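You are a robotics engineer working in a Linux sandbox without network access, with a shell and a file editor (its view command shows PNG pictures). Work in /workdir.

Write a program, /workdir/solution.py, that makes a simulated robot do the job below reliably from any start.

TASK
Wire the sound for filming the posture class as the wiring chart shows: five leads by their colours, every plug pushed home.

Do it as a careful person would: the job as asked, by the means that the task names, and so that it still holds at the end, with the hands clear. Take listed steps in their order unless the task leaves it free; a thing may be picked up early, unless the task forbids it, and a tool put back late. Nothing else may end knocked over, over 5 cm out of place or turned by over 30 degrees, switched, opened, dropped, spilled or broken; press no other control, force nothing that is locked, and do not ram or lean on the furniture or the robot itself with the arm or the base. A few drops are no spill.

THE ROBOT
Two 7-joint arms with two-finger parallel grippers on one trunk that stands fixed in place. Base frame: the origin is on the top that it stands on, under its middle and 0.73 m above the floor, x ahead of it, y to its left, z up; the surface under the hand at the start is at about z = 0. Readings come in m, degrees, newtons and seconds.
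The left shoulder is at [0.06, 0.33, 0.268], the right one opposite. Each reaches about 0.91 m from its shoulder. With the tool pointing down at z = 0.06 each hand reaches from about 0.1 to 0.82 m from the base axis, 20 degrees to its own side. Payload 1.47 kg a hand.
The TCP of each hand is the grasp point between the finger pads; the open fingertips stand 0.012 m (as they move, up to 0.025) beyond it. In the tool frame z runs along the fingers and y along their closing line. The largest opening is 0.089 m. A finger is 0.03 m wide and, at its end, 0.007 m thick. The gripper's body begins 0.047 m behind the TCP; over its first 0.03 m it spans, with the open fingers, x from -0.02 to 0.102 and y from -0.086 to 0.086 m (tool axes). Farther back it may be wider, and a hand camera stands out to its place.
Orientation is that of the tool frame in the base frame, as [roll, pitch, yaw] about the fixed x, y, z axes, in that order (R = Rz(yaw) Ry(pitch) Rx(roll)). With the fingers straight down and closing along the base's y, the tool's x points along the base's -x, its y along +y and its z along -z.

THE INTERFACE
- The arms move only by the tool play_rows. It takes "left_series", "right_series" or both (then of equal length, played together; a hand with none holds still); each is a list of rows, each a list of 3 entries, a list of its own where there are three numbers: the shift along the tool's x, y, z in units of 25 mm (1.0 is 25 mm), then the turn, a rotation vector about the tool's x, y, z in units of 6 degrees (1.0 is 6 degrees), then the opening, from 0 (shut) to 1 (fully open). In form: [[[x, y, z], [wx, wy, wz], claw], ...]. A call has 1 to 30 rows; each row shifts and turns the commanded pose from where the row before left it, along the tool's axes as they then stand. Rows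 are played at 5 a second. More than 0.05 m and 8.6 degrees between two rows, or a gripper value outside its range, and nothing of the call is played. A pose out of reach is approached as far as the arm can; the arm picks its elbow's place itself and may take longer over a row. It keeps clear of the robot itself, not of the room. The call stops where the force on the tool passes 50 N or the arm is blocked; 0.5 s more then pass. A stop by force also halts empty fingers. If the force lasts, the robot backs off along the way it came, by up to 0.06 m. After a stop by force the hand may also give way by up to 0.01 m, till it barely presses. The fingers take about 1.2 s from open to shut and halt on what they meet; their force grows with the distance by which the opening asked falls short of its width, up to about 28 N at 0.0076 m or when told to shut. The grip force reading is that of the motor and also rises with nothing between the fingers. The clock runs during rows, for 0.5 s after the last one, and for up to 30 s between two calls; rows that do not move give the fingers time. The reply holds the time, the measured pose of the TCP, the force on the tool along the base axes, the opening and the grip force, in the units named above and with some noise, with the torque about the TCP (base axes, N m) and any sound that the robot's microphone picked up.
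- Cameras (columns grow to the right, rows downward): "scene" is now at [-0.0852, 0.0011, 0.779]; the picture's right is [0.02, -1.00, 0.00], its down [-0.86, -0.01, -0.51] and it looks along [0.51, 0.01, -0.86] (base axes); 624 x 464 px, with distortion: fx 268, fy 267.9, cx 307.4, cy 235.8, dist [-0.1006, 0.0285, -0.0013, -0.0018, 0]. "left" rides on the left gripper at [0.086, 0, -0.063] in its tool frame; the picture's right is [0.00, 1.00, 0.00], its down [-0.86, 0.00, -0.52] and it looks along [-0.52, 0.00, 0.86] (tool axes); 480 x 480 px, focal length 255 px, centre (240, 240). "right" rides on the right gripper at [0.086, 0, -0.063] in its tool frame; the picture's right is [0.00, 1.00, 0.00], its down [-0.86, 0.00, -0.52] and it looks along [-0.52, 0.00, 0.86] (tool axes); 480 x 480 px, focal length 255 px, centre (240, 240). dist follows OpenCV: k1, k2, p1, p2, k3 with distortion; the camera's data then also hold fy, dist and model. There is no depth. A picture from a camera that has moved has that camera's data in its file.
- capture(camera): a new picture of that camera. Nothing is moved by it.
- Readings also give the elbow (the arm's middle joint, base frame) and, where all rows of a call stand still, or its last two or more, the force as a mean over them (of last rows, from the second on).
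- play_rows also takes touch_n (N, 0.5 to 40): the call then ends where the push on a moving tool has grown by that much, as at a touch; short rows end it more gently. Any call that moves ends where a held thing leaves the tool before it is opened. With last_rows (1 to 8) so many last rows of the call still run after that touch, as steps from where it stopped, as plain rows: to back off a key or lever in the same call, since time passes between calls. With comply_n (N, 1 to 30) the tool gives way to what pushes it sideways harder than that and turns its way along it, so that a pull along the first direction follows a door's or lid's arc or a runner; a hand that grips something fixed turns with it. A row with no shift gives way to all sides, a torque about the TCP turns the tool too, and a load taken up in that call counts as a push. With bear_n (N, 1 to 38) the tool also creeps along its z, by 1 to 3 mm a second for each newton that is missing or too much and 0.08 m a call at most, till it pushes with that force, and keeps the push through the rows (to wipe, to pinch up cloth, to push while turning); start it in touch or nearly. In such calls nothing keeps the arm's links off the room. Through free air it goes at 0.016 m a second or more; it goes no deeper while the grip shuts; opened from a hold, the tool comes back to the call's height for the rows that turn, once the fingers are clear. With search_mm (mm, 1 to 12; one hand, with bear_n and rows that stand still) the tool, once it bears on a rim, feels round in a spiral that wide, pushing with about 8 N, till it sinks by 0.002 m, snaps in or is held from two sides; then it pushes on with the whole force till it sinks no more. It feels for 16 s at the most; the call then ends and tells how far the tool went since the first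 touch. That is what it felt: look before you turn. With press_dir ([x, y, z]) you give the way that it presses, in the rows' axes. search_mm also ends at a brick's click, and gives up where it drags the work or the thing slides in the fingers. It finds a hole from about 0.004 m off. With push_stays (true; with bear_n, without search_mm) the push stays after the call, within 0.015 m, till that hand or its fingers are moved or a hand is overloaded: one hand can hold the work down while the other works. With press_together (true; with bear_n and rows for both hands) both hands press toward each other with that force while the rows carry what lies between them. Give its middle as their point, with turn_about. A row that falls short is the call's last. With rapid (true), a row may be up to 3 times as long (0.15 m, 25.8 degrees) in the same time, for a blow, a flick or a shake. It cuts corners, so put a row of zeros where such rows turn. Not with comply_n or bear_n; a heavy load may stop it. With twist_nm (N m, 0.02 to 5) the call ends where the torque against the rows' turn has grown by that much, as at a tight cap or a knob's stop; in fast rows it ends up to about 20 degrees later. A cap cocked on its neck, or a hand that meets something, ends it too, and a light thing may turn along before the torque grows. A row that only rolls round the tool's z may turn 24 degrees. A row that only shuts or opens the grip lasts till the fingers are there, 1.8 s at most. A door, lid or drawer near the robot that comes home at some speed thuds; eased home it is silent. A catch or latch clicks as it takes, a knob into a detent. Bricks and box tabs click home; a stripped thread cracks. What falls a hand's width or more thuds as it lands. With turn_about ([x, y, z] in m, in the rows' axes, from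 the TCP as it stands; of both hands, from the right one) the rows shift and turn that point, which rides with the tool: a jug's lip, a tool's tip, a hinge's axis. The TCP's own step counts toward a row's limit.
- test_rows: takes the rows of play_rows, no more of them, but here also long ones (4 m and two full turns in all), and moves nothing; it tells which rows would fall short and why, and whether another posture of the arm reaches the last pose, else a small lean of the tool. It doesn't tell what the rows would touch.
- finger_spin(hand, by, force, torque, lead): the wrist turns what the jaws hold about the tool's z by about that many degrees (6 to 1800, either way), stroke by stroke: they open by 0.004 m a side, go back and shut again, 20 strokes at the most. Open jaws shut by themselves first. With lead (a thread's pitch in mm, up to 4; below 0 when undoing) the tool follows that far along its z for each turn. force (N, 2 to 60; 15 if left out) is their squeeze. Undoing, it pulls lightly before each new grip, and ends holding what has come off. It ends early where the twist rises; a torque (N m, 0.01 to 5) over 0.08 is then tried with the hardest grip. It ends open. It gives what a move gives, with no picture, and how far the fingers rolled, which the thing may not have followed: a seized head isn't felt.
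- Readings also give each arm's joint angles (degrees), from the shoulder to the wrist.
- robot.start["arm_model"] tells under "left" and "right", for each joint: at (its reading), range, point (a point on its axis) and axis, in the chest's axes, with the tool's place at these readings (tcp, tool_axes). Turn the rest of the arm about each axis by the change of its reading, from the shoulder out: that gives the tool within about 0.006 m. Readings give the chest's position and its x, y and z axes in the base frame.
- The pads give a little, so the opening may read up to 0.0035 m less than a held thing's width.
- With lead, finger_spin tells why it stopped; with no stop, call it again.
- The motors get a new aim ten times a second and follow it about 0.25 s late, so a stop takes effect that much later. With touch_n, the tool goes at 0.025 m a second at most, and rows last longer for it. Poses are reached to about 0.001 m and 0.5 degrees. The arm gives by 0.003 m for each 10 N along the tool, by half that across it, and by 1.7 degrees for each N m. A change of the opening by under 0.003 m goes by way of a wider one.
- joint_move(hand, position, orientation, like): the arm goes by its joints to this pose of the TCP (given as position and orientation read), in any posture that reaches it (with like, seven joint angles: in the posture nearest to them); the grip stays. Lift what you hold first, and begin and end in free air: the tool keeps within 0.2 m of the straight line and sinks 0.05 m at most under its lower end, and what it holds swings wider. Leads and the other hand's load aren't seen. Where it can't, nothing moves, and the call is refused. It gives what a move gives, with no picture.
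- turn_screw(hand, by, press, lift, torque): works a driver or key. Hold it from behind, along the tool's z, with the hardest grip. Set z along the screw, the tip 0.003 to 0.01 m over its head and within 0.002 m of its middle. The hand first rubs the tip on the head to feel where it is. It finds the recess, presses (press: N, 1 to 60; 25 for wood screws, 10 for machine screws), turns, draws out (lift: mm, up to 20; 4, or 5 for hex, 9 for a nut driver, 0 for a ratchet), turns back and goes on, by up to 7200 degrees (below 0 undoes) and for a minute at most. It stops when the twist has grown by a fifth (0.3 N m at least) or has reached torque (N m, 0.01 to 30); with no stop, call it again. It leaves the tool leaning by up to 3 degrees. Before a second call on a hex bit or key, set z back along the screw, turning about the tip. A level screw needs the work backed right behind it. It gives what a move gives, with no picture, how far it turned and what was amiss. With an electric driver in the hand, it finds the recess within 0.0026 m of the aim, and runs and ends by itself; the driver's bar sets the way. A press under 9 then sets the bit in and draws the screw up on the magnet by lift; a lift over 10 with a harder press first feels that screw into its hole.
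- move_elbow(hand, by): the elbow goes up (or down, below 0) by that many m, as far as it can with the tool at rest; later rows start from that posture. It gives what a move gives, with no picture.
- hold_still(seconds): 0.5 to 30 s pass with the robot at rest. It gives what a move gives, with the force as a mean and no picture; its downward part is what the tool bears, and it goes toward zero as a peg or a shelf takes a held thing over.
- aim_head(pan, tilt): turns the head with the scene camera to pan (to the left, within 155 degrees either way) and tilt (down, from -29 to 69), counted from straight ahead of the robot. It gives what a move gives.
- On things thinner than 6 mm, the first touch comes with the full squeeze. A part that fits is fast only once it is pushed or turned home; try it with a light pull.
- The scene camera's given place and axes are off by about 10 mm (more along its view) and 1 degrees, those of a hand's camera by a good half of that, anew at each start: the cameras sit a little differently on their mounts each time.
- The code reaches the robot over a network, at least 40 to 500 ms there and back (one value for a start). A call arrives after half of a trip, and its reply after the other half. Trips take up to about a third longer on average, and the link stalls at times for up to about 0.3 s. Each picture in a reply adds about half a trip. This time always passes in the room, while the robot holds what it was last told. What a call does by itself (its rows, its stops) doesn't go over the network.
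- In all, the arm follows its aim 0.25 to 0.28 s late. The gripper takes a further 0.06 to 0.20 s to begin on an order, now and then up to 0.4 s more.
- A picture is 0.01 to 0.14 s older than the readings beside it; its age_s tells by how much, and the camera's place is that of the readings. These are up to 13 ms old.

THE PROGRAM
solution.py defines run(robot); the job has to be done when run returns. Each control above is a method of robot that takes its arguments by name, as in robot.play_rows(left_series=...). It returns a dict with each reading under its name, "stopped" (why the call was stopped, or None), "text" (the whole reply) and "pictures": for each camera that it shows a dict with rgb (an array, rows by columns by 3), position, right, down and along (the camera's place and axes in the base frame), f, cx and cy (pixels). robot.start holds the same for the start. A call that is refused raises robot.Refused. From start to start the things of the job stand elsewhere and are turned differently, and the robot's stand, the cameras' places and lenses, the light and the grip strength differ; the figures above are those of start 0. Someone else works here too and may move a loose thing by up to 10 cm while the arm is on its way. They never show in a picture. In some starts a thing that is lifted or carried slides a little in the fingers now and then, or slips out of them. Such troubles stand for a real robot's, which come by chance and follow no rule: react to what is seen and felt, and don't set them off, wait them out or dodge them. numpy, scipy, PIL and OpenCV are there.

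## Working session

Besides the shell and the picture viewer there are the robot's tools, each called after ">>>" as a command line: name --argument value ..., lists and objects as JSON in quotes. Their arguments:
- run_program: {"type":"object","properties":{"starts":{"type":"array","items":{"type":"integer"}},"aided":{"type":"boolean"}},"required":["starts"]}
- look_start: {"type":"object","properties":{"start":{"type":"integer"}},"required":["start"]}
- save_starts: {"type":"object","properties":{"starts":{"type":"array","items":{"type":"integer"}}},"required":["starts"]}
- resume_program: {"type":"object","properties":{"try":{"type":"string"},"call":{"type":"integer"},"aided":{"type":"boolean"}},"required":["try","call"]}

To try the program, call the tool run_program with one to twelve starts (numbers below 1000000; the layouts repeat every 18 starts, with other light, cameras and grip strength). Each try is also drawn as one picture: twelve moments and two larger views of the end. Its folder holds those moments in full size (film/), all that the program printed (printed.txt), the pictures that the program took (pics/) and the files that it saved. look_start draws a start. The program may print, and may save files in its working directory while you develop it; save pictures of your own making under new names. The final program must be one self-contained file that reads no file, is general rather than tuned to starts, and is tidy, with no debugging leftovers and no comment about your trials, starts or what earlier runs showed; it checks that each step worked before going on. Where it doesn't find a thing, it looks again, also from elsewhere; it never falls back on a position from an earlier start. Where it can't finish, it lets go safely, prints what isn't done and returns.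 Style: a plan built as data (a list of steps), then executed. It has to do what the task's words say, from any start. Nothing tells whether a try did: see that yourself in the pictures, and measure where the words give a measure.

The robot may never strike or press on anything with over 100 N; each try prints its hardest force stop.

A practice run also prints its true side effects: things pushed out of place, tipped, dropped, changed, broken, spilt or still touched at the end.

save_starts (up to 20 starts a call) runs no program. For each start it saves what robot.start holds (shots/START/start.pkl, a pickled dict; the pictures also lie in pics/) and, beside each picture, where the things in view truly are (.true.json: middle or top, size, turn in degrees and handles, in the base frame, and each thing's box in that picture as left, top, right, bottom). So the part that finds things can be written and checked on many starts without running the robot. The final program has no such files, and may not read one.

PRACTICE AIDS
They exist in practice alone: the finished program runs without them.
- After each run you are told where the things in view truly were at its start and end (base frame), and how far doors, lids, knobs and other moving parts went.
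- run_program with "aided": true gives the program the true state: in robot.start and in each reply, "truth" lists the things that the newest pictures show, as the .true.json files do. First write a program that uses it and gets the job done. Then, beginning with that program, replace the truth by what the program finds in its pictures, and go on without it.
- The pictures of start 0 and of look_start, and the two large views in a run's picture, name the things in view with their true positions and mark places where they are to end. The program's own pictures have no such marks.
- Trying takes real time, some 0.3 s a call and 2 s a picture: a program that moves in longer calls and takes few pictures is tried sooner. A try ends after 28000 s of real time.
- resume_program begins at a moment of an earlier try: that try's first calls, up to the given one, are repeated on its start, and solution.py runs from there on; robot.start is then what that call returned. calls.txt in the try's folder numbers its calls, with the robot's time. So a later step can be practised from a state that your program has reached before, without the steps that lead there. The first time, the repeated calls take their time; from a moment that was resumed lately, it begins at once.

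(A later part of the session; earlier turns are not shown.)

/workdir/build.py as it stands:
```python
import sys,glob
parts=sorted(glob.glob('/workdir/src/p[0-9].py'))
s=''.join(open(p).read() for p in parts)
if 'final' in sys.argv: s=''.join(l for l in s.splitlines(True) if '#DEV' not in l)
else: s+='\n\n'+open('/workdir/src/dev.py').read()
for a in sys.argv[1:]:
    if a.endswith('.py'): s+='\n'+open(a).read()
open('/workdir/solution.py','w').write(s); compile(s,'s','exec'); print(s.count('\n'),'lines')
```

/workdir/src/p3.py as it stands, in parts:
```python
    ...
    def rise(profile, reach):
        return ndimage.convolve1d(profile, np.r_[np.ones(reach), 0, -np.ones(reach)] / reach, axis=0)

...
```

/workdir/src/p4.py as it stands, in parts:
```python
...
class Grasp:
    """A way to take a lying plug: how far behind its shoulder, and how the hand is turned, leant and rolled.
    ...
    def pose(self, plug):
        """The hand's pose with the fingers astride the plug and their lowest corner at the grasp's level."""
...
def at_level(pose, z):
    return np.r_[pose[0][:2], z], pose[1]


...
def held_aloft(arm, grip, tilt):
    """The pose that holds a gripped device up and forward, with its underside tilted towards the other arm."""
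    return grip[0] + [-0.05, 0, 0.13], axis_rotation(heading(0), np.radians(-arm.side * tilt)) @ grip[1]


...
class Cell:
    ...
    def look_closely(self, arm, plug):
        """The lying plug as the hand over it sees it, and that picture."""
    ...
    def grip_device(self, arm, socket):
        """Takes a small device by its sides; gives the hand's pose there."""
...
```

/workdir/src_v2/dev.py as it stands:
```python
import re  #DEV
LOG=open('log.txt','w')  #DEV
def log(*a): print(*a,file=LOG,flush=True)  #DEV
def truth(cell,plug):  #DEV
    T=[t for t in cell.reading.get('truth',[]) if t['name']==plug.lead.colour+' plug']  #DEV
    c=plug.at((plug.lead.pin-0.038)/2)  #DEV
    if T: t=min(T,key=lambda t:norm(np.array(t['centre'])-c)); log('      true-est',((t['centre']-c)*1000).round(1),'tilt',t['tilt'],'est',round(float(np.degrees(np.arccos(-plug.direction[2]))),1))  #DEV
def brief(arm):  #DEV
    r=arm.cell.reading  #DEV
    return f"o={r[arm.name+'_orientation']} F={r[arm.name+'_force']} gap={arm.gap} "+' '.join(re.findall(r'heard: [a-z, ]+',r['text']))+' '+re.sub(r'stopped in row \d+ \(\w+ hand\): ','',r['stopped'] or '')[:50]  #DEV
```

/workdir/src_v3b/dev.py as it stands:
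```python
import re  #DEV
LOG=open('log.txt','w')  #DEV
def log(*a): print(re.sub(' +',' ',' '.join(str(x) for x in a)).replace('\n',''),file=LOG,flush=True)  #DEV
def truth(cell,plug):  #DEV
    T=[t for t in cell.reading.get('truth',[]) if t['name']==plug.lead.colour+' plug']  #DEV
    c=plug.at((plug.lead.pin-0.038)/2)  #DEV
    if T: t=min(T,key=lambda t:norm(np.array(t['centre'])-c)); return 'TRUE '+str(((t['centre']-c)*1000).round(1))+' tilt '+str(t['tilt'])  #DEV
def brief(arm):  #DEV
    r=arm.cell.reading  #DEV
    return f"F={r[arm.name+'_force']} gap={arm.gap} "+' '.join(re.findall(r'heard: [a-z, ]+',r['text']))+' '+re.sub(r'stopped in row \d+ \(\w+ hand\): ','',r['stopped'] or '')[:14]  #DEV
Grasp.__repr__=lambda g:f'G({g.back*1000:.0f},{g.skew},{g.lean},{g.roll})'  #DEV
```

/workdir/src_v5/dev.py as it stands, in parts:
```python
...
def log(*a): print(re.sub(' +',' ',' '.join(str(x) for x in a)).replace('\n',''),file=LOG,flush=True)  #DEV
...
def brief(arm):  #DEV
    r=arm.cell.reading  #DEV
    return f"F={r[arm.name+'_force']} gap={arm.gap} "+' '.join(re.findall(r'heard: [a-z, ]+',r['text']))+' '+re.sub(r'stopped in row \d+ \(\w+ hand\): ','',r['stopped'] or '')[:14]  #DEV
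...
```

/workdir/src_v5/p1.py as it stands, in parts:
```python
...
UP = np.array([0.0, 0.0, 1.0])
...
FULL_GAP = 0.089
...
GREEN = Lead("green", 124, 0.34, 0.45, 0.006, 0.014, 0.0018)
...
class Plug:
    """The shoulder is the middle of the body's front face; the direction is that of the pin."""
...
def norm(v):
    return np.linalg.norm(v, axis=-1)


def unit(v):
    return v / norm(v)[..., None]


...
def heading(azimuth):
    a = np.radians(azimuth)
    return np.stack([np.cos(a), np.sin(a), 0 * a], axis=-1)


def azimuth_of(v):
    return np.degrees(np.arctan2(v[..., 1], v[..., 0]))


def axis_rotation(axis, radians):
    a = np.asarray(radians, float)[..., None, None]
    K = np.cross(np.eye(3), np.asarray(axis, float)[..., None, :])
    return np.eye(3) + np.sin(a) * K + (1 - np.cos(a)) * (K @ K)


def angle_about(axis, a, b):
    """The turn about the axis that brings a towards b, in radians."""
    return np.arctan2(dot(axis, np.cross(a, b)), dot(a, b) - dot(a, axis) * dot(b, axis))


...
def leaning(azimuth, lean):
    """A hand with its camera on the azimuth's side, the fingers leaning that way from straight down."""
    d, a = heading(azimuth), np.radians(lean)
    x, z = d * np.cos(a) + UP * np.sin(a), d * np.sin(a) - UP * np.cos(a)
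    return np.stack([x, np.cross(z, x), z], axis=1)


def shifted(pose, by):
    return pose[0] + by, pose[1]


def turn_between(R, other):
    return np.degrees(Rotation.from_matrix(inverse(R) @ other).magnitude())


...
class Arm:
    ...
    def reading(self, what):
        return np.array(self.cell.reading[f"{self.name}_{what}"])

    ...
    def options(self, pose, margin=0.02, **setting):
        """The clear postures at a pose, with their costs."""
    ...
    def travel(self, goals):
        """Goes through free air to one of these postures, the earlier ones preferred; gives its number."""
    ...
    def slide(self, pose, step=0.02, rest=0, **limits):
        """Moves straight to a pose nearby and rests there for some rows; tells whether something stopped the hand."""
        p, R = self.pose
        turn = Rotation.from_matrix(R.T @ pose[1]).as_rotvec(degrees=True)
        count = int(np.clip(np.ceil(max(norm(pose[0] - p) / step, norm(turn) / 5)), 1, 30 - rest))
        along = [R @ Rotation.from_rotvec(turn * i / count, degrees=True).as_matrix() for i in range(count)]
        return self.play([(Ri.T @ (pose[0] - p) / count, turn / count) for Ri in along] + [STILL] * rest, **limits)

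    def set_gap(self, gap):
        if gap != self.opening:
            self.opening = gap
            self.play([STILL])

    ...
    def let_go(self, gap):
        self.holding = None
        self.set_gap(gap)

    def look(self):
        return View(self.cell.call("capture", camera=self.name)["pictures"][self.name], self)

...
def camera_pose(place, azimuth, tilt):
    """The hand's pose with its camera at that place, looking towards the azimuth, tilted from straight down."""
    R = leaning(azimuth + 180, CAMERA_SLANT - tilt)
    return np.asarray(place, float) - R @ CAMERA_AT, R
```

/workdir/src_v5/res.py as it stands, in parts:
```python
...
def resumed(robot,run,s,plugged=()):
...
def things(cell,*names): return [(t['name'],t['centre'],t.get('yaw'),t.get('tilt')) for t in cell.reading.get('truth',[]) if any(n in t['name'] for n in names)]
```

View /workdir/runs/034_start34/film.png

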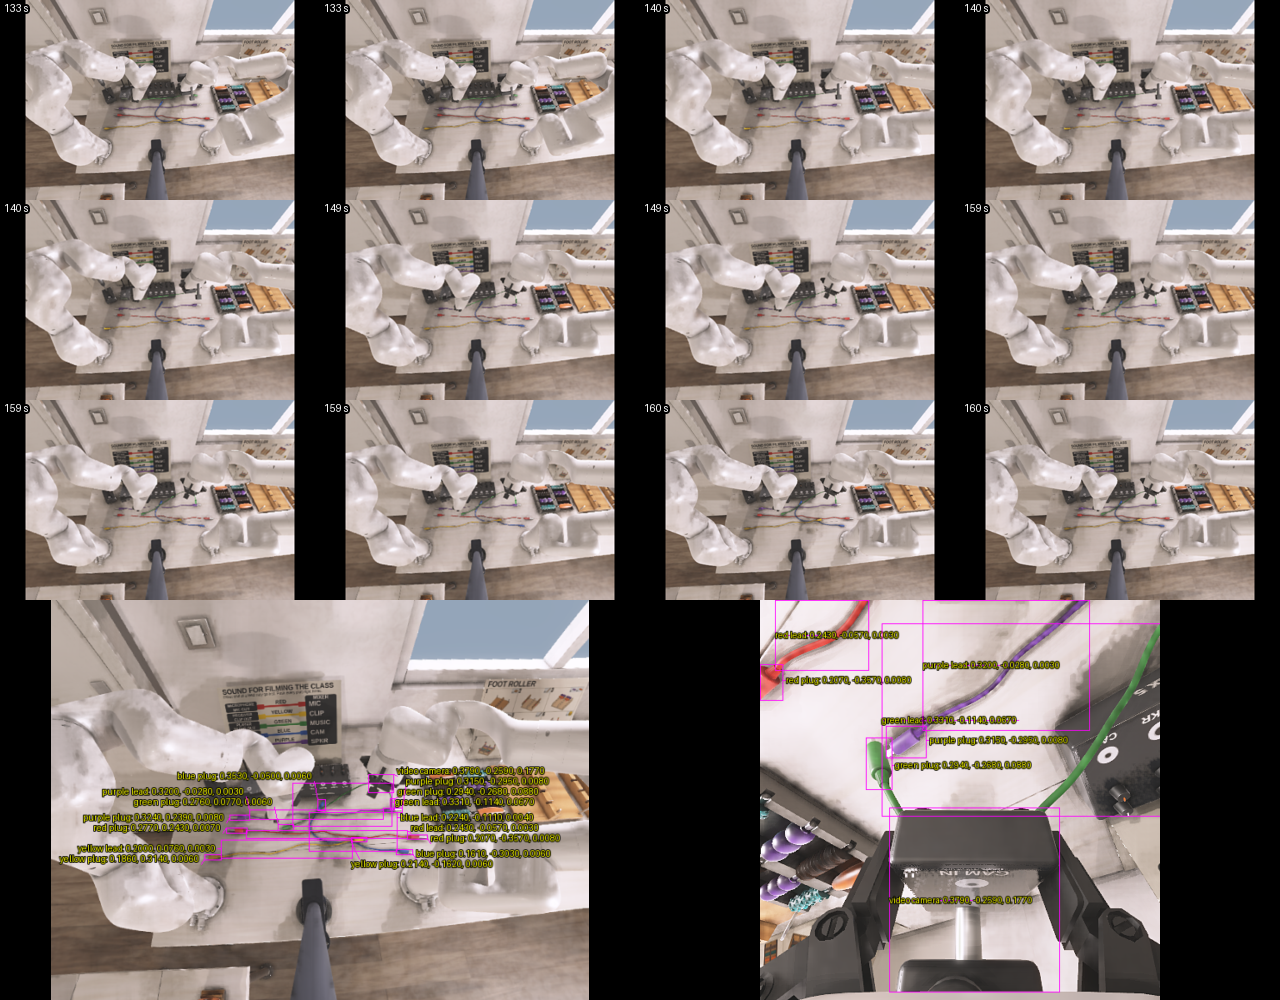

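```bash
cd /workdir && sed -n 48,60p runs/032_start34/calls.txt | tr '\n' ';'; cat >> src/dev.py <<'E'

_watch=watch  #DEV
def watch(cell,control,reply):  #DEV
    _watch(cell,control,reply)  #DEV
    if reply.get('stopped') and not re.search(r'grown|touch',reply['stopped']): log('STOP',cell.reading['time'],control,reply['stopped'][:200])  #DEV
E
grep -h -o "the force on t.\{0,200\}" -r runs/0[0-2]*/printed.txt | head -3; grep -rh "stopped in row" runs/0*/printed.txt runs/0*/log.txt | cut -c1-260 | awk 'NR%8==1' | head
```

```text
48 93.8 s joint_move;49 97.0 s joint_move;50 97.6 s capture;51 100.4 s joint_move;52 101.6 s play_rows;53 102.1 s capture;54 104.2 s play_rows;55 108.0 s play_rows;56 110.1 s play_rows;57 112.0 s play_rows;58 113.8 s play_rows;59 116.3 s play_rows;60 118.6 s joint_move;the force on the tool changed by as much as was asked; the commanded pose now lies on the row's line, as far along as the tool got [0.1702, 0.199, 0.0289] [179.9, -20.0, 110.2] [-0.9, -0.5, 0.6] 0.0124 45.0
the force on the tool changed by as much as was asked; the commanded pose now lies on the row's line, as far along as the tool got [0.1699, 0.2003, 0.0284] [-180.0, -45.1, 110.1] [-0.2, -1.0, 0.3] 0.0124 52.1
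the force on the tool changed by as much as was asked; the commanded pose now lies on the row's line, as far along as the tool got [0.1695, 0.2001, 0.0283] [-179.9, -45.3, 109.6] [0.1, -1.6, 1.2] 0.0305 59.9
20 0.012 stopped in row 9 (left hand): the force on the tool changed by as much as was asked; the commanded pose now lies on the row's line, as far along as the tool got [0.1702, 0.199, 0.0289] [179.9, -20.0, 110.2] [-0.9, -0.5, 0.6] 0.0124 45.0
    search [ 2.2 -0.3 -2.4] p=[0.4002, -0.0717, 0.0766] o=[-179.5, 43.8, 138.1] F=[0.1, 0.5, 1.9] gap=0.012 right joints allow a turn about the tool's z of: [210.0, -140.0] | the right tool went since the first touch: [0.0024, -0.0015, -0.0167] | heard: snap |
    down [-0.8 -0.3  8. ] p=[0.3928, 0.0729, 0.0874] o=[-179.8, 39.7, 160.1] F=[-1.5, -1.8, -2.2] gap=0.012 right joints allow a turn about the tool's z of: [220.0, -130.0] | stopped in row 7 (right hand): the force on the tool changed by as much as was asked;
    down [-1.2 -0.9 10.5] p=[0.3933, -0.0896, 0.0915] o=[179.5, 39.9, 159.8] F=[-1.0, 1.7, -2.0] gap=0.015 right joints allow a turn about the tool's z of: [220.0, -120.0] | stopped in row 10 (right hand): the force on the tool changed by as much as was asked;
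```

```bash
cd /workdir && sed -i "s/r'grown|touch'/r'as was asked'/" src/dev.py && cat > src/x_a.py <<'E'
def run(robot):
    s=34
    cell=resumed(robot,32,s); H,P=(cell.arms[h] for h in (('right','left') if s==34 else ('left','right')))
    names=('green plug','video') if s==34 else ('purple plug','receiver'); socket=cell.sockets['CAM IN']
    def show(s): print(s,brief(P),brief(H),[(x[1],x[3]) for x in things(cell,*names)])
    plug,_=cell.look_closely(P,Plug(GREEN,np.array([.356,.142,.006]),heading(90)))
    g=Grasp(.046,0,0); pose=g.pose(plug); P.set_gap(.02); P.slide(shifted(pose,UP*.04)); P.slide(pose,step=.004,touch_n=4); P.set_gap(0.); show('picked'); P.look()
    P.rise(.075); P.slide(shifted(P.pose,np.array([-.06,-.04*P.side,0])))
    grip=cell.grip_device(H,socket); H.slide(shifted(grip, UP * 0.03), step=0.006); H.slide(held_aloft(H,grip,0),step=.01,touch_n=10); show('aloft')
    top=H.pose; foot=top[0]+[-.018,0,-.028]
    def turned(yaw,pitch=0,roll=0):
        T=axis_rotation(UP,np.radians(H.side*yaw))@axis_rotation(heading(90),np.radians(pitch))@axis_rotation(heading(0),np.radians(-H.side*roll))
        return foot+T@(top[0]-foot),T@top[1]
    def tension(limit,dwell):
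        d=unit(P.pose[0]-foot); out=[]
        if not P.slide(shifted(P.pose,d*.1),step=.005,touch_n=3): show('FREE'); return True
        p0=P.pose[0]
        for i in range(16):
            f=-P.reading('force')@d
            if f>limit-1: dwell-=1
            if dwell<0: break
            P.slide(shifted(P.pose,d*(.0015+max(f,0)*.0002)+0*d),step=.002,rest=3); out.append((round((P.pose[0]-p0)@d*1000),round(-P.reading('force')@d),round(P.gap*1e4),round(H.gap*1e4)))
            if P.gap<.003 or H.gap<.06: print(out,'slipped'); return True
        print(out); H.look(); show('held'); P.slide(shifted(P.pose,-d*.03))
    for a,lim in (((45,),22),((70,),22),((45,),32)):
        H.slide(turned(*a),step=.01,touch_n=8); print(a,round(turn_between(H.pose[1],turned(*a)[1])))
        if tension(lim,0): break
    H.look()
E
python3 build.py src/res.py src/x_a.py
```

```text
1922 lines
```

>>> resume_program --try "032_start34" --call 53 --aided true

```text
start 34: the program ran to its end; ended at 164 s after 28 calls; force stops 1, the hardest at 50 N; side effects: sd camera tipped; sd green lead a is still touched; sd green lead is still touched; sd green lead b does not stay where it was left; picture: runs/035_start34/film.png
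truly, at the start (base frame, m): red lead middle [0.243, -0.057, 0.003]; red plug middle [0.277, 0.243, 0.007], turned -5.0 degrees; red plug middle [0.206, -0.357, 0.007], turned 172.0 degrees; yellow lead middle [0.2, 0.076, 0.003]; yellow plug middle [0.186, 0.314, 0.006], turned 5.0 degrees; yellow plug middle [0.214, -0.162, 0.006], turned -165.0 degrees; green lead middle [0.377, -0.092, 0.003]; green plug middle [0.357, 0.131, 0.006], turned 6.0 degrees; green plug middle [0.396, -0.315, 0.007], turned -139.0 degrees; blue lead middle [0.223, -0.111, 0.004]; blue plug middle [0.35, -0.054, 0.006], turned 57.0 degrees; blue plug middle [0.161, -0.303, 0.006], turned -12.0 degrees; purple lead middle [0.32, -0.028, 0.003]; purple plug middle [0.326, 0.239, 0.007], turned 178.0 degrees; purple plug middle [0.316, -0.295, 0.007], turned 0.0 degrees; video camera middle [0.435, -0.225, 0.059], turned -86.0 degrees
truly, at the end (base frame, m): red lead middle [0.243, -0.057, 0.003]; red plug middle [0.277, 0.243, 0.007], turned -5.0 degrees; red plug middle [0.206, -0.357, 0.007], turned 172.0 degrees; yellow lead middle [0.2, 0.076, 0.003]; yellow plug middle [0.186, 0.314, 0.006], turned 5.0 degrees; yellow plug middle [0.214, -0.162, 0.006], turned -167.0 degrees; green lead middle [0.282, -0.092, 0.074]; green plug middle [0.293, 0.125, 0.048], turned -20.0 degrees; green plug middle [0.224, -0.279, 0.074], turned 149.0 degrees; blue lead middle [0.222, -0.111, 0.005]; blue plug middle [0.322, -0.068, 0.037], turned -1.0 degrees; blue plug middle [0.161, -0.303, 0.006], turned -13.0 degrees; purple lead middle [0.319, -0.035, 0.003]; purple plug middle [0.324, 0.232, 0.008], turned 17.0 degrees; purple plug middle [0.299, -0.301, 0.008], turned 153.0 degrees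; video camera middle [0.326, -0.237, 0.054], turned -107.0 degrees
picked F=[0.2, 0.1, 0.2] gap=0.0064   F=[-0.3, 0.0, 0.9] gap=0.0888   [([0.357, 0.132, 0.006], 91), ([0.392, -0.314, 0.007], 96)]
aloft F=[-0.6, 0.1, 0.3] gap=0.0064   F=[-0.9, 0.6, -8.3] gap=0.07   [([0.296, 0.092, 0.056], 91), ([0.342, -0.307, 0.11], 48), ([0.392, -0.225, 0.179], 13)]
(45,) 1
[(1, 3, 64, 700), (2, 5, 64, 700), (4, 6, 64, 700), (5, 8, 64, 700), (7, 10, 64, 700), (9, 12, 64, 700), (13, 4, 64, 700), (15, -1, 64, 0)] slipped
```

```bash
cd /workdir; cut -c1-260 runs/035_start34/log.txt
```

```text
close 0.91 0.011 [ 0. 0. -0.] TRUE [-0.4 0.9 0. ] tilt 90
grip device CAM IN right [ 85. -54. -66. 155. -63. 62. -121.] [ 0.17 0.02 -0.98]
MOVED video camera t 136.1 total [ 7. -1. 23.] 2.0
MOVED video camera t 141.6 total [-42. -1. 120.] 2.0
MOVED video camera t 144.5 total [-58. -43. 120.] -43.0
MOVED video camera t 160.8 total [-108. -15. 2.] -19.0
STOP 160.8 play_rows stopped in row 5 (right hand): the force on the tool passed its limit at 50 N (the readings are from after the stop); the commanded pose is now the measured one
```

```bash
cd /workdir && tail -29 runs/035_start34/calls.txt | head -18 | tr '\n' ';'
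```

```text
53 102.1 s capture;54 103.8 s hold_still;55 104.3 s capture;56 106.4 s play_rows;57 108.7 s play_rows;58 111.8 s play_rows;59 113.6 s play_rows;60 114.0 s capture;61 115.8 s play_rows;62 117.6 s play_rows;63 120.1 s play_rows;64 122.4 s joint_move;65 124.4 s joint_move;66 126.8 s joint_move;67 131.9 s play_rows;68 133.9 s play_rows;69 136.1 s play_rows;70 141.6 s play_rows;
```

```bash
cd /workdir && cp v/cell32_34.pkl v/cell35_34.pkl && cat > src/x_a.py <<'E'
def run(robot):
    s=34
    cell=resumed(robot,32,s); H,P=(cell.arms[h] for h in (('right','left') if s==34 else ('left','right')))
    names=('green plug','video') if s==34 else ('purple plug','receiver'); socket=cell.sockets['CAM IN']
    def show(s): print(s,brief(P),brief(H),[(x[1],x[2],x[3]) for x in things(cell,*names)])
    foot=socket.place*[1,1,0]+[-.018,.028*P.side,.003]; reach=norm((P.pose[0]-foot)[:2]); print(reach)
    d=heading(P.side*140); T=axis_rotation(UP,angle_about(UP,P.pose[0]-foot,d)); T=axis_rotation(UP,np.radians(50))
    goal=(at_level((foot+d*(reach-.01),0),.05)[0],T@P.pose[1]); print(goal[0],len(P.options(goal,.005)[0]))
    print(P.slide(goal,step=.015,touch_n=4)); show('front')
    def tension(limit,dwell):
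        d=unit((P.pose[0]-foot)*[1,1,0]); out=[]
        if not P.slide(shifted(P.pose,d*.06),step=.005,touch_n=3): show('FREE'); return True
        p0=P.pose[0]
        for i in range(24):
            f=-P.reading('force')@d
            if f>limit-1: dwell-=1
            if dwell<0: break
            P.slide(shifted(P.pose,d*(.002+max(f,0)*.0002)),step=.002,rest=3); out.append((round((P.pose[0]-p0)@d*1000),round(-P.reading('force')@d),round(P.gap*1e4),round(H.gap*1e4)))
            if i%4==3: H.look(); show(i)
            if P.gap<.003 or H.gap<.06: print(out,'slipped'); return True
        print(out); H.look(); show('held'); P.slide(shifted(P.pose,-d*.03))
    tension(42,0)
    H.look()
E
python3 build.py src/res.py src/x_a.py
```

```text
1917 lines
```

>>> resume_program --try "035_start34" --call 68 --aided true

```text
start 34: the program ran to its end; ended at 176 s after 19 calls; force stops 0; side effects: sd camera is still touched; sd green lead a is still touched; sd green lead is still touched; picture: runs/036_start34/film.png
truly, at the start (base frame, m): red lead middle [0.243, -0.057, 0.003]; red plug middle [0.277, 0.243, 0.007], turned -5.0 degrees; red plug middle [0.206, -0.357, 0.007], turned 172.0 degrees; yellow lead middle [0.2, 0.076, 0.003]; yellow plug middle [0.186, 0.314, 0.006], turned 5.0 degrees; yellow plug middle [0.214, -0.162, 0.006], turned -165.0 degrees; green lead middle [0.377, -0.092, 0.003]; green plug middle [0.357, 0.131, 0.006], turned 6.0 degrees; green plug middle [0.396, -0.315, 0.007], turned -139.0 degrees; blue lead middle [0.223, -0.111, 0.004]; blue plug middle [0.35, -0.054, 0.006], turned 57.0 degrees; blue plug middle [0.161, -0.303, 0.006], turned -12.0 degrees; purple lead middle [0.32, -0.028,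 0.003]; purple plug middle [0.326, 0.239, 0.007], turned 178.0 degrees; purple plug middle [0.316, -0.295, 0.007], turned 0.0 degrees; video camera middle [0.435, -0.225, 0.059], turned -86.0 degrees
truly, at the end (base frame, m): red lead middle [0.243, -0.057, 0.003]; red plug middle [0.277, 0.243, 0.007], turned -5.0 degrees; red plug middle [0.206, -0.357, 0.007], turned 172.0 degrees; yellow lead middle [0.2, 0.076, 0.003]; yellow plug middle [0.186, 0.314, 0.006], turned 5.0 degrees; yellow plug middle [0.214, -0.162, 0.006], turned -167.0 degrees; green lead middle [0.285, -0.124, 0.012]; green plug middle [0.114, 0.026, 0.03], turned 75.0 degrees; green plug middle [0.378, -0.306, 0.007], turned 177.0 degrees; blue lead middle [0.22, -0.111, 0.004]; blue plug middle [0.337, -0.059, 0.006], turned 46.0 degrees; blue plug middle [0.161, -0.303, 0.006], turned -13.0 degrees; purple lead middle [0.318, -0.029, 0.003]; purple plug middle [0.324, 0.239, 0.008], turned 167.0 degrees; purple plug middle [0.315, -0.295, 0.008], turned 77.0 degrees; video camera middle [0.424, -0.216, 0.059], turned -84.0 degrees
0.2678845345658394
[ 0.18735949 -0.0337715   0.05      ] 0
False
front F=[0.4, 0.6, -0.1] gap=0.0065   F=[0.0, 2.9, 0.2] gap=0.071   [([0.157, -0.014, 0.029], 58.0, 90), ([0.392, -0.314, 0.007], 178.0, 93), ([0.434, -0.225, 0.059], -86.0, 1)]
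3 F=[10.7, -8.3, -0.5] gap=0.0065   F=[-6.2, 4.7, 1.5] gap=0.071   [([0.122, 0.017, 0.03], 55.0, 89), ([0.389, -0.311, 0.007], 175.0, 93), ([0.431, -0.222, 0.059], -86.0, 1)]
7 F=[22.9, -19.0, -2.5] gap=0.0065   F=[-17.7, 13.4, 4.2] gap=0.0706   [([0.109, 0.028, 0.031], 52.0, 89), ([0.386, -0.305, 0.008], -174.0, 96), ([0.423, -0.216, 0.059], -84.0, 2)]
[(1, 4, 65, 710), (3, 6, 65, 710), (7, 9, 65, 710), (9, 14, 65, 710), (12, 17, 65, 710), (15, 20, 65, 706), (20, 24, 65, 706), (26, 30, 65, 706), (35, 29, 76, 698), (40, 36, 76, 698), (47, 41, 76, 698)]
held F=[31.3, -26.5, -4.5] gap=0.0076   F=[-27.1, 22.9, 7.3] gap=0.0698   [([0.098, 0.038, 0.034], 68.0, 93), ([0.38, -0.299, 0.007], -173.0, 95), ([0.416, -0.209, 0.06], -83.0, 2)]
```

```bash
cd /workdir; cut -c1-260 runs/036_start34/log.txt; python3 pv.py 36 4 380 34:134:8
```

```text
MOVED video camera t 162.5 total [-8. 7. 0.] 1.0
MOVED video camera t 170.3 total [-14. 13. 0.] 2.0
```

View /workdir/v/a.png

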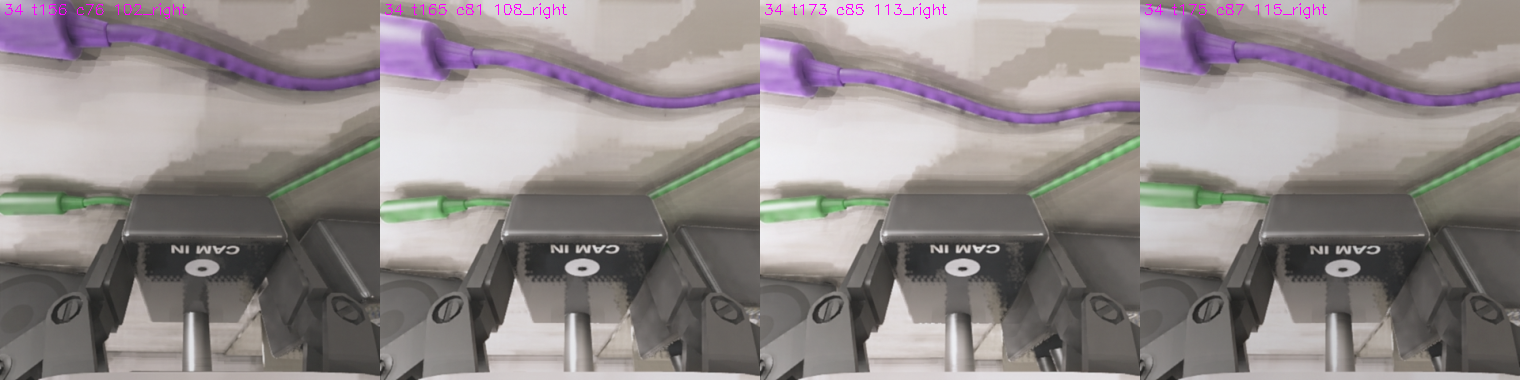

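```bash
cd /workdir; cat > src/x_a.py <<'E'
def run(robot):
    s=34
    cell=resumed(robot,32,s); H,P=(cell.arms[h] for h in (('right','left') if s==34 else ('left','right')))
    names=('green plug','video') if s==34 else ('purple plug','receiver'); socket=cell.sockets['CAM IN']
    def show(s): print(s,brief(P),brief(H),[(x[1],x[2],x[3]) for x in things(cell,*names)])
    H.let_go(.078); H.slide(shifted(H.pose,-heading(socket.turn)*.008)); H.set_gap(0.); grip=H.pose
    edge=socket.place*[1,1,0]+heading(socket.turn+90)*.034*H.side
    def rolled(a):
        T=axis_rotation(heading(socket.turn),np.radians(-H.side*a)); return edge+T@(grip[0]-edge)+UP*.001,T@grip[1]
    P.slide(shifted(P.pose,np.array([0,0,-.04])))
    def tension(limit):
        d=unit((P.pose[0]-socket.place+[.018,0,0])*[1,1,0]); out=[]
        if not P.slide(shifted(P.pose,d*.08),step=.005,touch_n=3): show('FREE'); return True
        p0=P.pose[0]
        for i in range(20):
            f=-P.reading('force')@d
            if f>limit-1: break
            P.slide(shifted(P.pose,d*(.002+max(f,0)*.0002)),step=.002,rest=3); out.append((round((P.pose[0]-p0)@d*1000),round(-P.reading('force')@d),round(P.gap*1e4),round(H.gap*1e4)))
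            if i%4==3: H.look(); show(i)
            if P.gap<.003 or H.gap<.06: print(out,'slipped'); return True
        print(out); H.look(); show('held'); P.slide(shifted(P.pose,-d*.05))
    for a in (10,20,30,38):
        print(a,H.slide(rolled(a),step=.005,touch_n=12),brief(H))
    show('rolled')
    tension(42)
    H.look()
E
python3 build.py src/res.py src/x_a.py
```

```text
1920 lines
```

>>> resume_program --try "035_start34" --call 68 --aided true

```text
start 34: the program ran to its end; ended at 203 s after 38 calls; force stops 1, the hardest at 51 N; side effects: sd camera is still touched; sd green lead a is still touched; sd green lead is still touched; picture: runs/037_start34/film.png
truly, at the start (base frame, m): red lead middle [0.243, -0.057, 0.003]; red plug middle [0.277, 0.243, 0.007], turned -5.0 degrees; red plug middle [0.206, -0.357, 0.007], turned 172.0 degrees; yellow lead middle [0.2, 0.076, 0.003]; yellow plug middle [0.186, 0.314, 0.006], turned 5.0 degrees; yellow plug middle [0.214, -0.162, 0.006], turned -165.0 degrees; green lead middle [0.377, -0.092, 0.003]; green plug middle [0.357, 0.131, 0.006], turned 6.0 degrees; green plug middle [0.396, -0.315, 0.007], turned -139.0 degrees; blue lead middle [0.223, -0.111, 0.004]; blue plug middle [0.35, -0.054, 0.006], turned 57.0 degrees; blue plug middle [0.161, -0.303, 0.006], turned -12.0 degrees; purple lead middle [0.32, -0.028, 0.003]; purple plug middle [0.326, 0.239, 0.007], turned 178.0 degrees; purple plug middle [0.316, -0.295, 0.007], turned 0.0 degrees; video camera middle [0.435, -0.225, 0.059], turned -86.0 degrees
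truly, at the end (base frame, m): red lead middle [0.243, -0.057, 0.003]; red plug middle [0.277, 0.243, 0.007], turned -5.0 degrees; red plug middle [0.206, -0.357, 0.007], turned 172.0 degrees; yellow lead middle [0.2, 0.076, 0.003]; yellow plug middle [0.186, 0.314, 0.006], turned 5.0 degrees; yellow plug middle [0.214, -0.162, 0.006], turned -166.0 degrees; green lead middle [0.338, -0.07, 0.031]; green plug middle [0.287, 0.147, 0.03], turned -6.0 degrees; green plug middle [0.352, -0.272, 0.008], turned 12.0 degrees; blue lead middle [0.222, -0.11, 0.004]; blue plug middle [0.349, -0.051, 0.006], turned 55.0 degrees; blue plug middle [0.161, -0.303, 0.006], turned -12.0 degrees; purple lead middle [0.32, -0.028, 0.003]; purple plug middle [0.315, -0.295, 0.008], turned 156.0 degrees; video camera middle [0.42, -0.227, 0.067], turned -82.0 degrees; music player middle [0.456, 0.102, 0.054], turned -92.0 degrees
10 False F=[0.4, -0.3, -3.5] gap=0.0709  
20 False F=[-0.9, -0.8, -2.2] gap=0.0705  
30 False F=[0.6, 4.4, -0.2] gap=0.0705  
38 True F=[-1.7, -1.8, -0.9] gap=0.0709  the force on t
rolled F=[-0.2, -0.6, -0.1] gap=0.0065  the force on t F=[-1.7, -1.8, -0.9] gap=0.0709  the force on t [([0.297, 0.092, 0.015], 9.0, 91), ([0.395, -0.31, 0.007], 179.0, 94), ([0.436, -0.251, 0.069], -82.0, 32)]
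3 F=[1.7, -7.9, 1.0] gap=0.0065   F=[-1.2, 6.8, -3.0] gap=0.0709   [([0.289, 0.121, 0.017], 7.0, 90), ([0.394, -0.306, 0.008], 171.0, 97), ([0.435, -0.248, 0.069], -82.0, 32)]
7 F=[4.8, -18.0, 0.9] gap=0.0065   F=[-4.4, 17.0, -3.5] gap=0.0704   [([0.289, 0.132, 0.02], 3.0, 89), ([0.391, -0.299, 0.008], 176.0, 98), ([0.431, -0.242, 0.069], -82.0, 33)]
11 F=[9.6, -30.4, 0.5] gap=0.0076   F=[-9.8, 29.0, -0.7] gap=0.07   [([0.285, 0.148, 0.024], -8.0, 86), ([0.362, -0.285, 0.008], 132.0, 97), ([0.426, -0.234, 0.068], -81.0, 34)]
15 F=[5.2, -20.7, 0.3] gap=0.008   F=[-3.0, 9.8, -2.4] gap=0.07   [([0.289, 0.157, 0.035], -14.0, 84), ([0.352, -0.271, 0.008], 57.0, 96), ([0.419, -0.226, 0.068], -83.0, 35)]
19 F=[8.6, -41.3, -0.3] gap=0.008   F=[-7.6, 29.2, -2.7] gap=0.07   [([0.285, 0.178, 0.041], -14.0, 84), ([0.348, -0.259, 0.008], 77.0, 98), ([0.411, -0.215, 0.068], -82.0, 36)]
[(1, 2, 65, 709), (3, 5, 65, 709), (5, 7, 65, 709), (6, 8, 65, 709), (10, 10, 65, 704), (11, 12, 65, 704), (13, 15, 65, 704), (17, 19, 65, 704), (21, 22, 65, 704), (26, 27, 65, 700), (31, 30, 65, 700), (40, 32, 76, 700), (44, 36, 76, 700), (51, 40, 80, 700), (47, 15, 80, 700), (49, 21, 80, 700), (53, 26, 80, 700), (58, 32, 80, 700), (65, 35, 80, 700), (71, 42, 80, 700)]
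held F=[8.6, -41.3, -0.3] gap=0.008   F=[-7.6, 29.2, -2.7] gap=0.07   [([0.285, 0.178, 0.041], -14.0, 84), ([0.348, -0.259, 0.008], 78.0, 98), ([0.411, -0.215, 0.068], -82.0, 36)]
```

```bash
cd /workdir; cut -c1-260 runs/037_start34/log.txt; python3 pv.py 37 4 380 34:134:8
```

```text
MOVED video camera t 143.0 total [ 1. -10. 4.] 1.0
MOVED video camera t 144.6 total [ 5. -20. 8.] 1.0
MOVED video camera t 167.5 total [ -3. -17. 10.] 5.0
MOVED video camera t 175.2 total [ -7. -10. 9.] 6.0
MOVED video camera t 185.9 total [-14. -2. 9.] 4.0
STOP 185.9 play_rows stopped in row 7 (left hand): the force on the tool passed its limit at 51 N (the readings are from after the stop); the commanded pose is now the measured one
MOVED video camera t 196.3 total [-21. 7. 9.] 4.0
MOVED video camera t 202.1 total [-14. -2. 8.] 5.0
```

View /workdir/v/a.png

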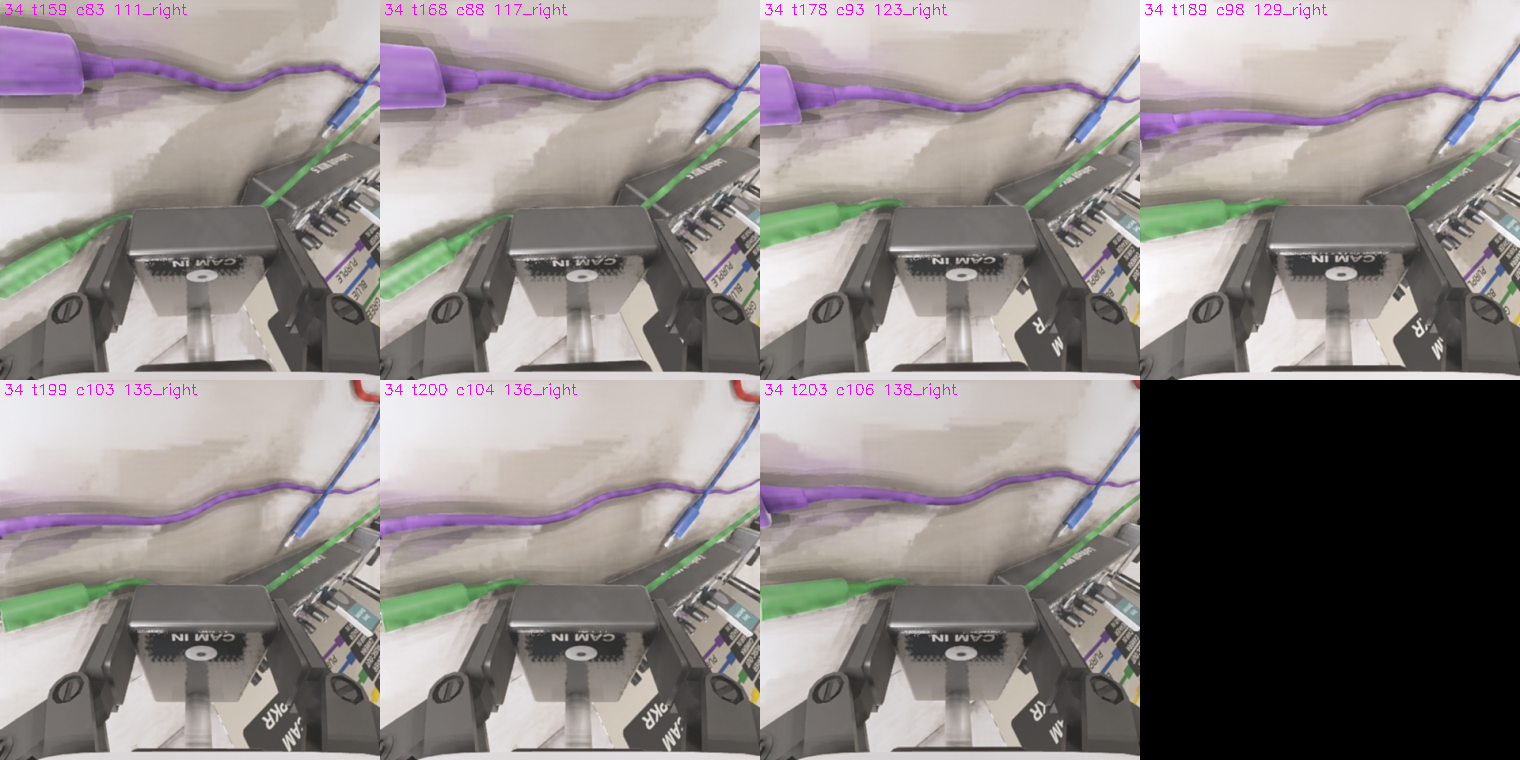

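```bash
cd /workdir; tail -4 runs/037_start34/calls.txt; cat > src/x_a.py <<'E'
def run(robot):
    cell=resumed(robot,32,34); H,P=cell.arms['right'],cell.arms['left']; socket=cell.sockets['CAM IN']
    def show(s): print(s,brief(P),brief(H),things(cell,'green','video'))
    grip=(socket.place*[1,1,0]+[-.008,0,.031],leaning(socket.turn+180,-10))
    P.slide(shifted(P.pose,[0,-.09,-.01]),touch_n=3); P.let_go(.03); P.rise(.2); P.set_gap(FULL_GAP)
    H.slide(shifted(H.pose,[-.03,-.01,.06]),step=.01,touch_n=10)
    H.slide(held_aloft(H,grip,75),step=.01,touch_n=10); show('tilted')
    for place,e in (((.3,-.03,.14),-10),((.34,-.03,.12),-12)):
        d=H.pose[0]+[.02,.03,0]-place; az=azimuth_of(d); ti=np.degrees(np.arctan2(np.hypot(*d[:2]),-d[2]))
        try:
            pose=camera_pose(place,az,ti+e); q,c=P.options(pose,.005); P.travel(q[np.argsort(c+norm(q-P.joints)/100)][:30:4]); show('look')
            P.slide(shifted(P.pose,unit(d)*.04),touch_n=2); P.look(); P.slide(pose)
        except Setback as x: print(x)
E
python3 build.py src/res.py src/x_a.py
```

```text
103 199.4 s capture
104 200.2 s capture
105 202.1 s play_rows
106 202.6 s capture
1907 lines
```

>>> resume_program --try "037_start34" --call 106 --aided true

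```text
start 34: the program ran to its end; ended at 243 s after 18 calls; force stops 1, the hardest at 51 N; side effects: sd camera tipped; sd camera is still touched; picture: runs/038_start34/film.png
truly, at the start (base frame, m): red lead middle [0.243, -0.057, 0.003]; red plug middle [0.277, 0.243, 0.007], turned -5.0 degrees; red plug middle [0.206, -0.357, 0.007], turned 172.0 degrees; yellow lead middle [0.2, 0.076, 0.003]; yellow plug middle [0.186, 0.314, 0.006], turned 5.0 degrees; yellow plug middle [0.214, -0.162, 0.006], turned -165.0 degrees; green lead middle [0.377, -0.092, 0.003]; green plug middle [0.357, 0.131, 0.006], turned 6.0 degrees; green plug middle [0.396, -0.315, 0.007], turned -139.0 degrees; blue lead middle [0.223, -0.111, 0.004]; blue plug middle [0.35, -0.054, 0.006], turned 57.0 degrees; blue plug middle [0.161, -0.303, 0.006], turned -12.0 degrees; purple lead middle [0.32, -0.028, 0.003]; purple plug middle [0.326, 0.239, 0.007], turned 178.0 degrees; purple plug middle [0.316, -0.295, 0.007], turned 0.0 degrees; video camera middle [0.435, -0.225, 0.059], turned -86.0 degrees
truly, at the end (base frame, m): red lead middle [0.242, -0.057, 0.003]; red plug middle [0.277, 0.243, 0.007], turned -6.0 degrees; red plug middle [0.206, -0.357, 0.007], turned 172.0 degrees; yellow lead middle [0.2, 0.076, 0.003]; yellow plug middle [0.186, 0.314, 0.006], turned 5.0 degrees; yellow plug middle [0.214, -0.162, 0.006], turned -167.0 degrees; green lead middle [0.324, -0.105, 0.111]; green plug middle [0.276, 0.054, 0.01], turned -50.0 degrees; green plug middle [0.327, -0.224, 0.081], turned -101.0 degrees; blue lead middle [0.222, -0.11, 0.004]; blue plug middle [0.349, -0.051, 0.006], turned 55.0 degrees; blue plug middle [0.161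, -0.303, 0.006], turned -12.0 degrees; purple lead middle [0.32, -0.028, 0.003]; purple plug middle [0.324, 0.239, 0.008], turned 154.0 degrees; purple plug middle [0.315, -0.295, 0.008], turned 157.0 degrees; video camera middle [0.388, -0.249, 0.172], turned -72.0 degrees
tilted F=[-0.1, 0.2, 0.5] gap=0.0886   F=[0.6, 0.4, -8.9] gap=0.0702   [('green lead', [0.323, -0.106, 0.118], None, None), ('green plug', [0.276, 0.047, 0.01], -31.0, 71), ('green plug', [0.326, -0.224, 0.081], -101.0, 27), ('video camera', [0.388, -0.25, 0.172], -72.0, 75)]
look F=[0.5, 0.1, -0.4] gap=0.0886   F=[-0.7, 0.1, -8.3] gap=0.0702   [('green lead', [0.323, -0.106, 0.118], None, None), ('green plug', [0.276, 0.047, 0.01], -31.0, 71), ('green plug', [0.326, -0.224, 0.081], -101.0, 27), ('video camera', [0.388, -0.249, 0.172], -72.0, 75)]
look F=[-0.2, 0.1, -0.1] gap=0.0886   F=[0.3, -0.5, -8.0] gap=0.0702   [('green lead', [0.323, -0.106, 0.118], None, None), ('green plug', [0.276, 0.047, 0.01], -31.0, 71), ('green plug', [0.326, -0.224, 0.081], -101.0, 27), ('video camera', [0.388, -0.249, 0.172], -72.0, 75)]
```

```bash
cd /workdir; python3 pv.py 38 2 600 34:206:2
```

```text
(no output)
```

View /workdir/v/a.png

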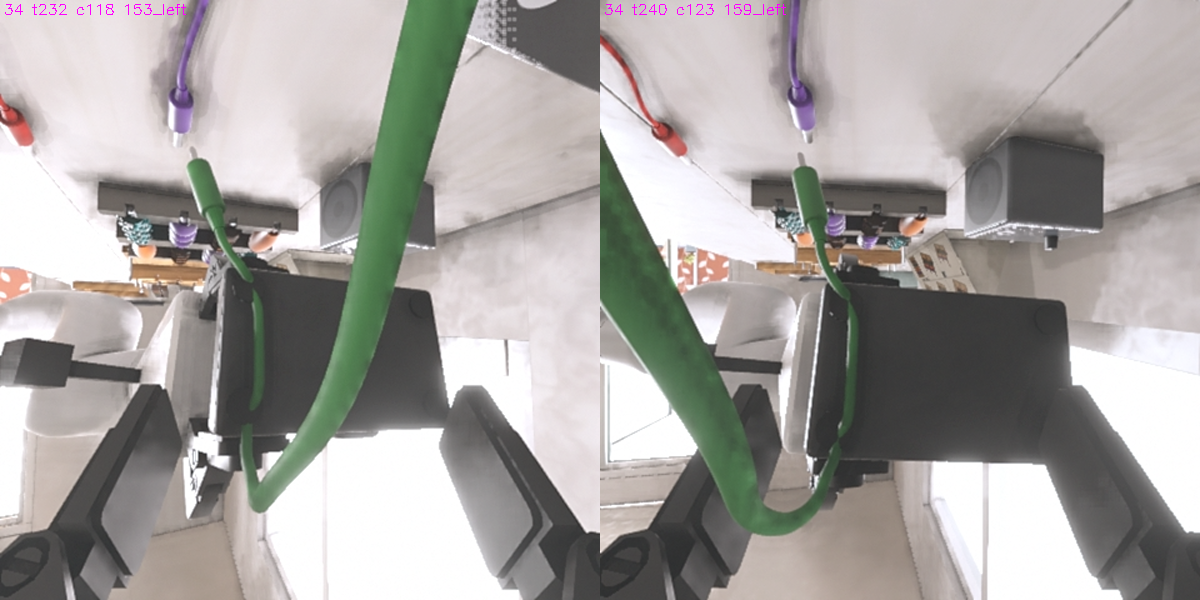

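```bash
cd /workdir; grep -n "on_cable" src/*.py | cut -c1-170
```

```text
src/dev.py:11:Grasp.__repr__=lambda g:f'G({g.back*1000:.0f},{g.skew},{g.lean},{g.roll})'+(f"C z{g.level*1000:.0f}" if g.on_cable else "")  #DEV
src/p4.py:23:    def on_cable(self):
src/p4.py:28:        place = 2.5 + 15 * (np.hypot(self.back, self.aside) + self.level) if self.on_cable else 50 * abs(self.back - 0.016)
src/p4.py:37:        return 2 * (CABLE_RADIUS if self.on_cable else lead.radius)
src/p4.py:40:        a, play = np.radians(self.skew), 0.005 if self.on_cable else 0.002 if self.roll else 0.0035
src/p4.py:68:        if self.on_cable:
src/p4.py:90:    return [grasp for grasp in grasps if grasp.on_cable]
src/p4.py:438:        lead, grip, front = plug.lead, grasp.spot(plug), self.sockets["MUSIC"].place[0] - (0.11 if grasp.on_cable else 0.08)
src/p4.py:449:                if grasp.on_cable:
src/p4.py:489:                if move.grasp.on_cable:
src/p4.py:510:        if not grasp.on_cable:
```

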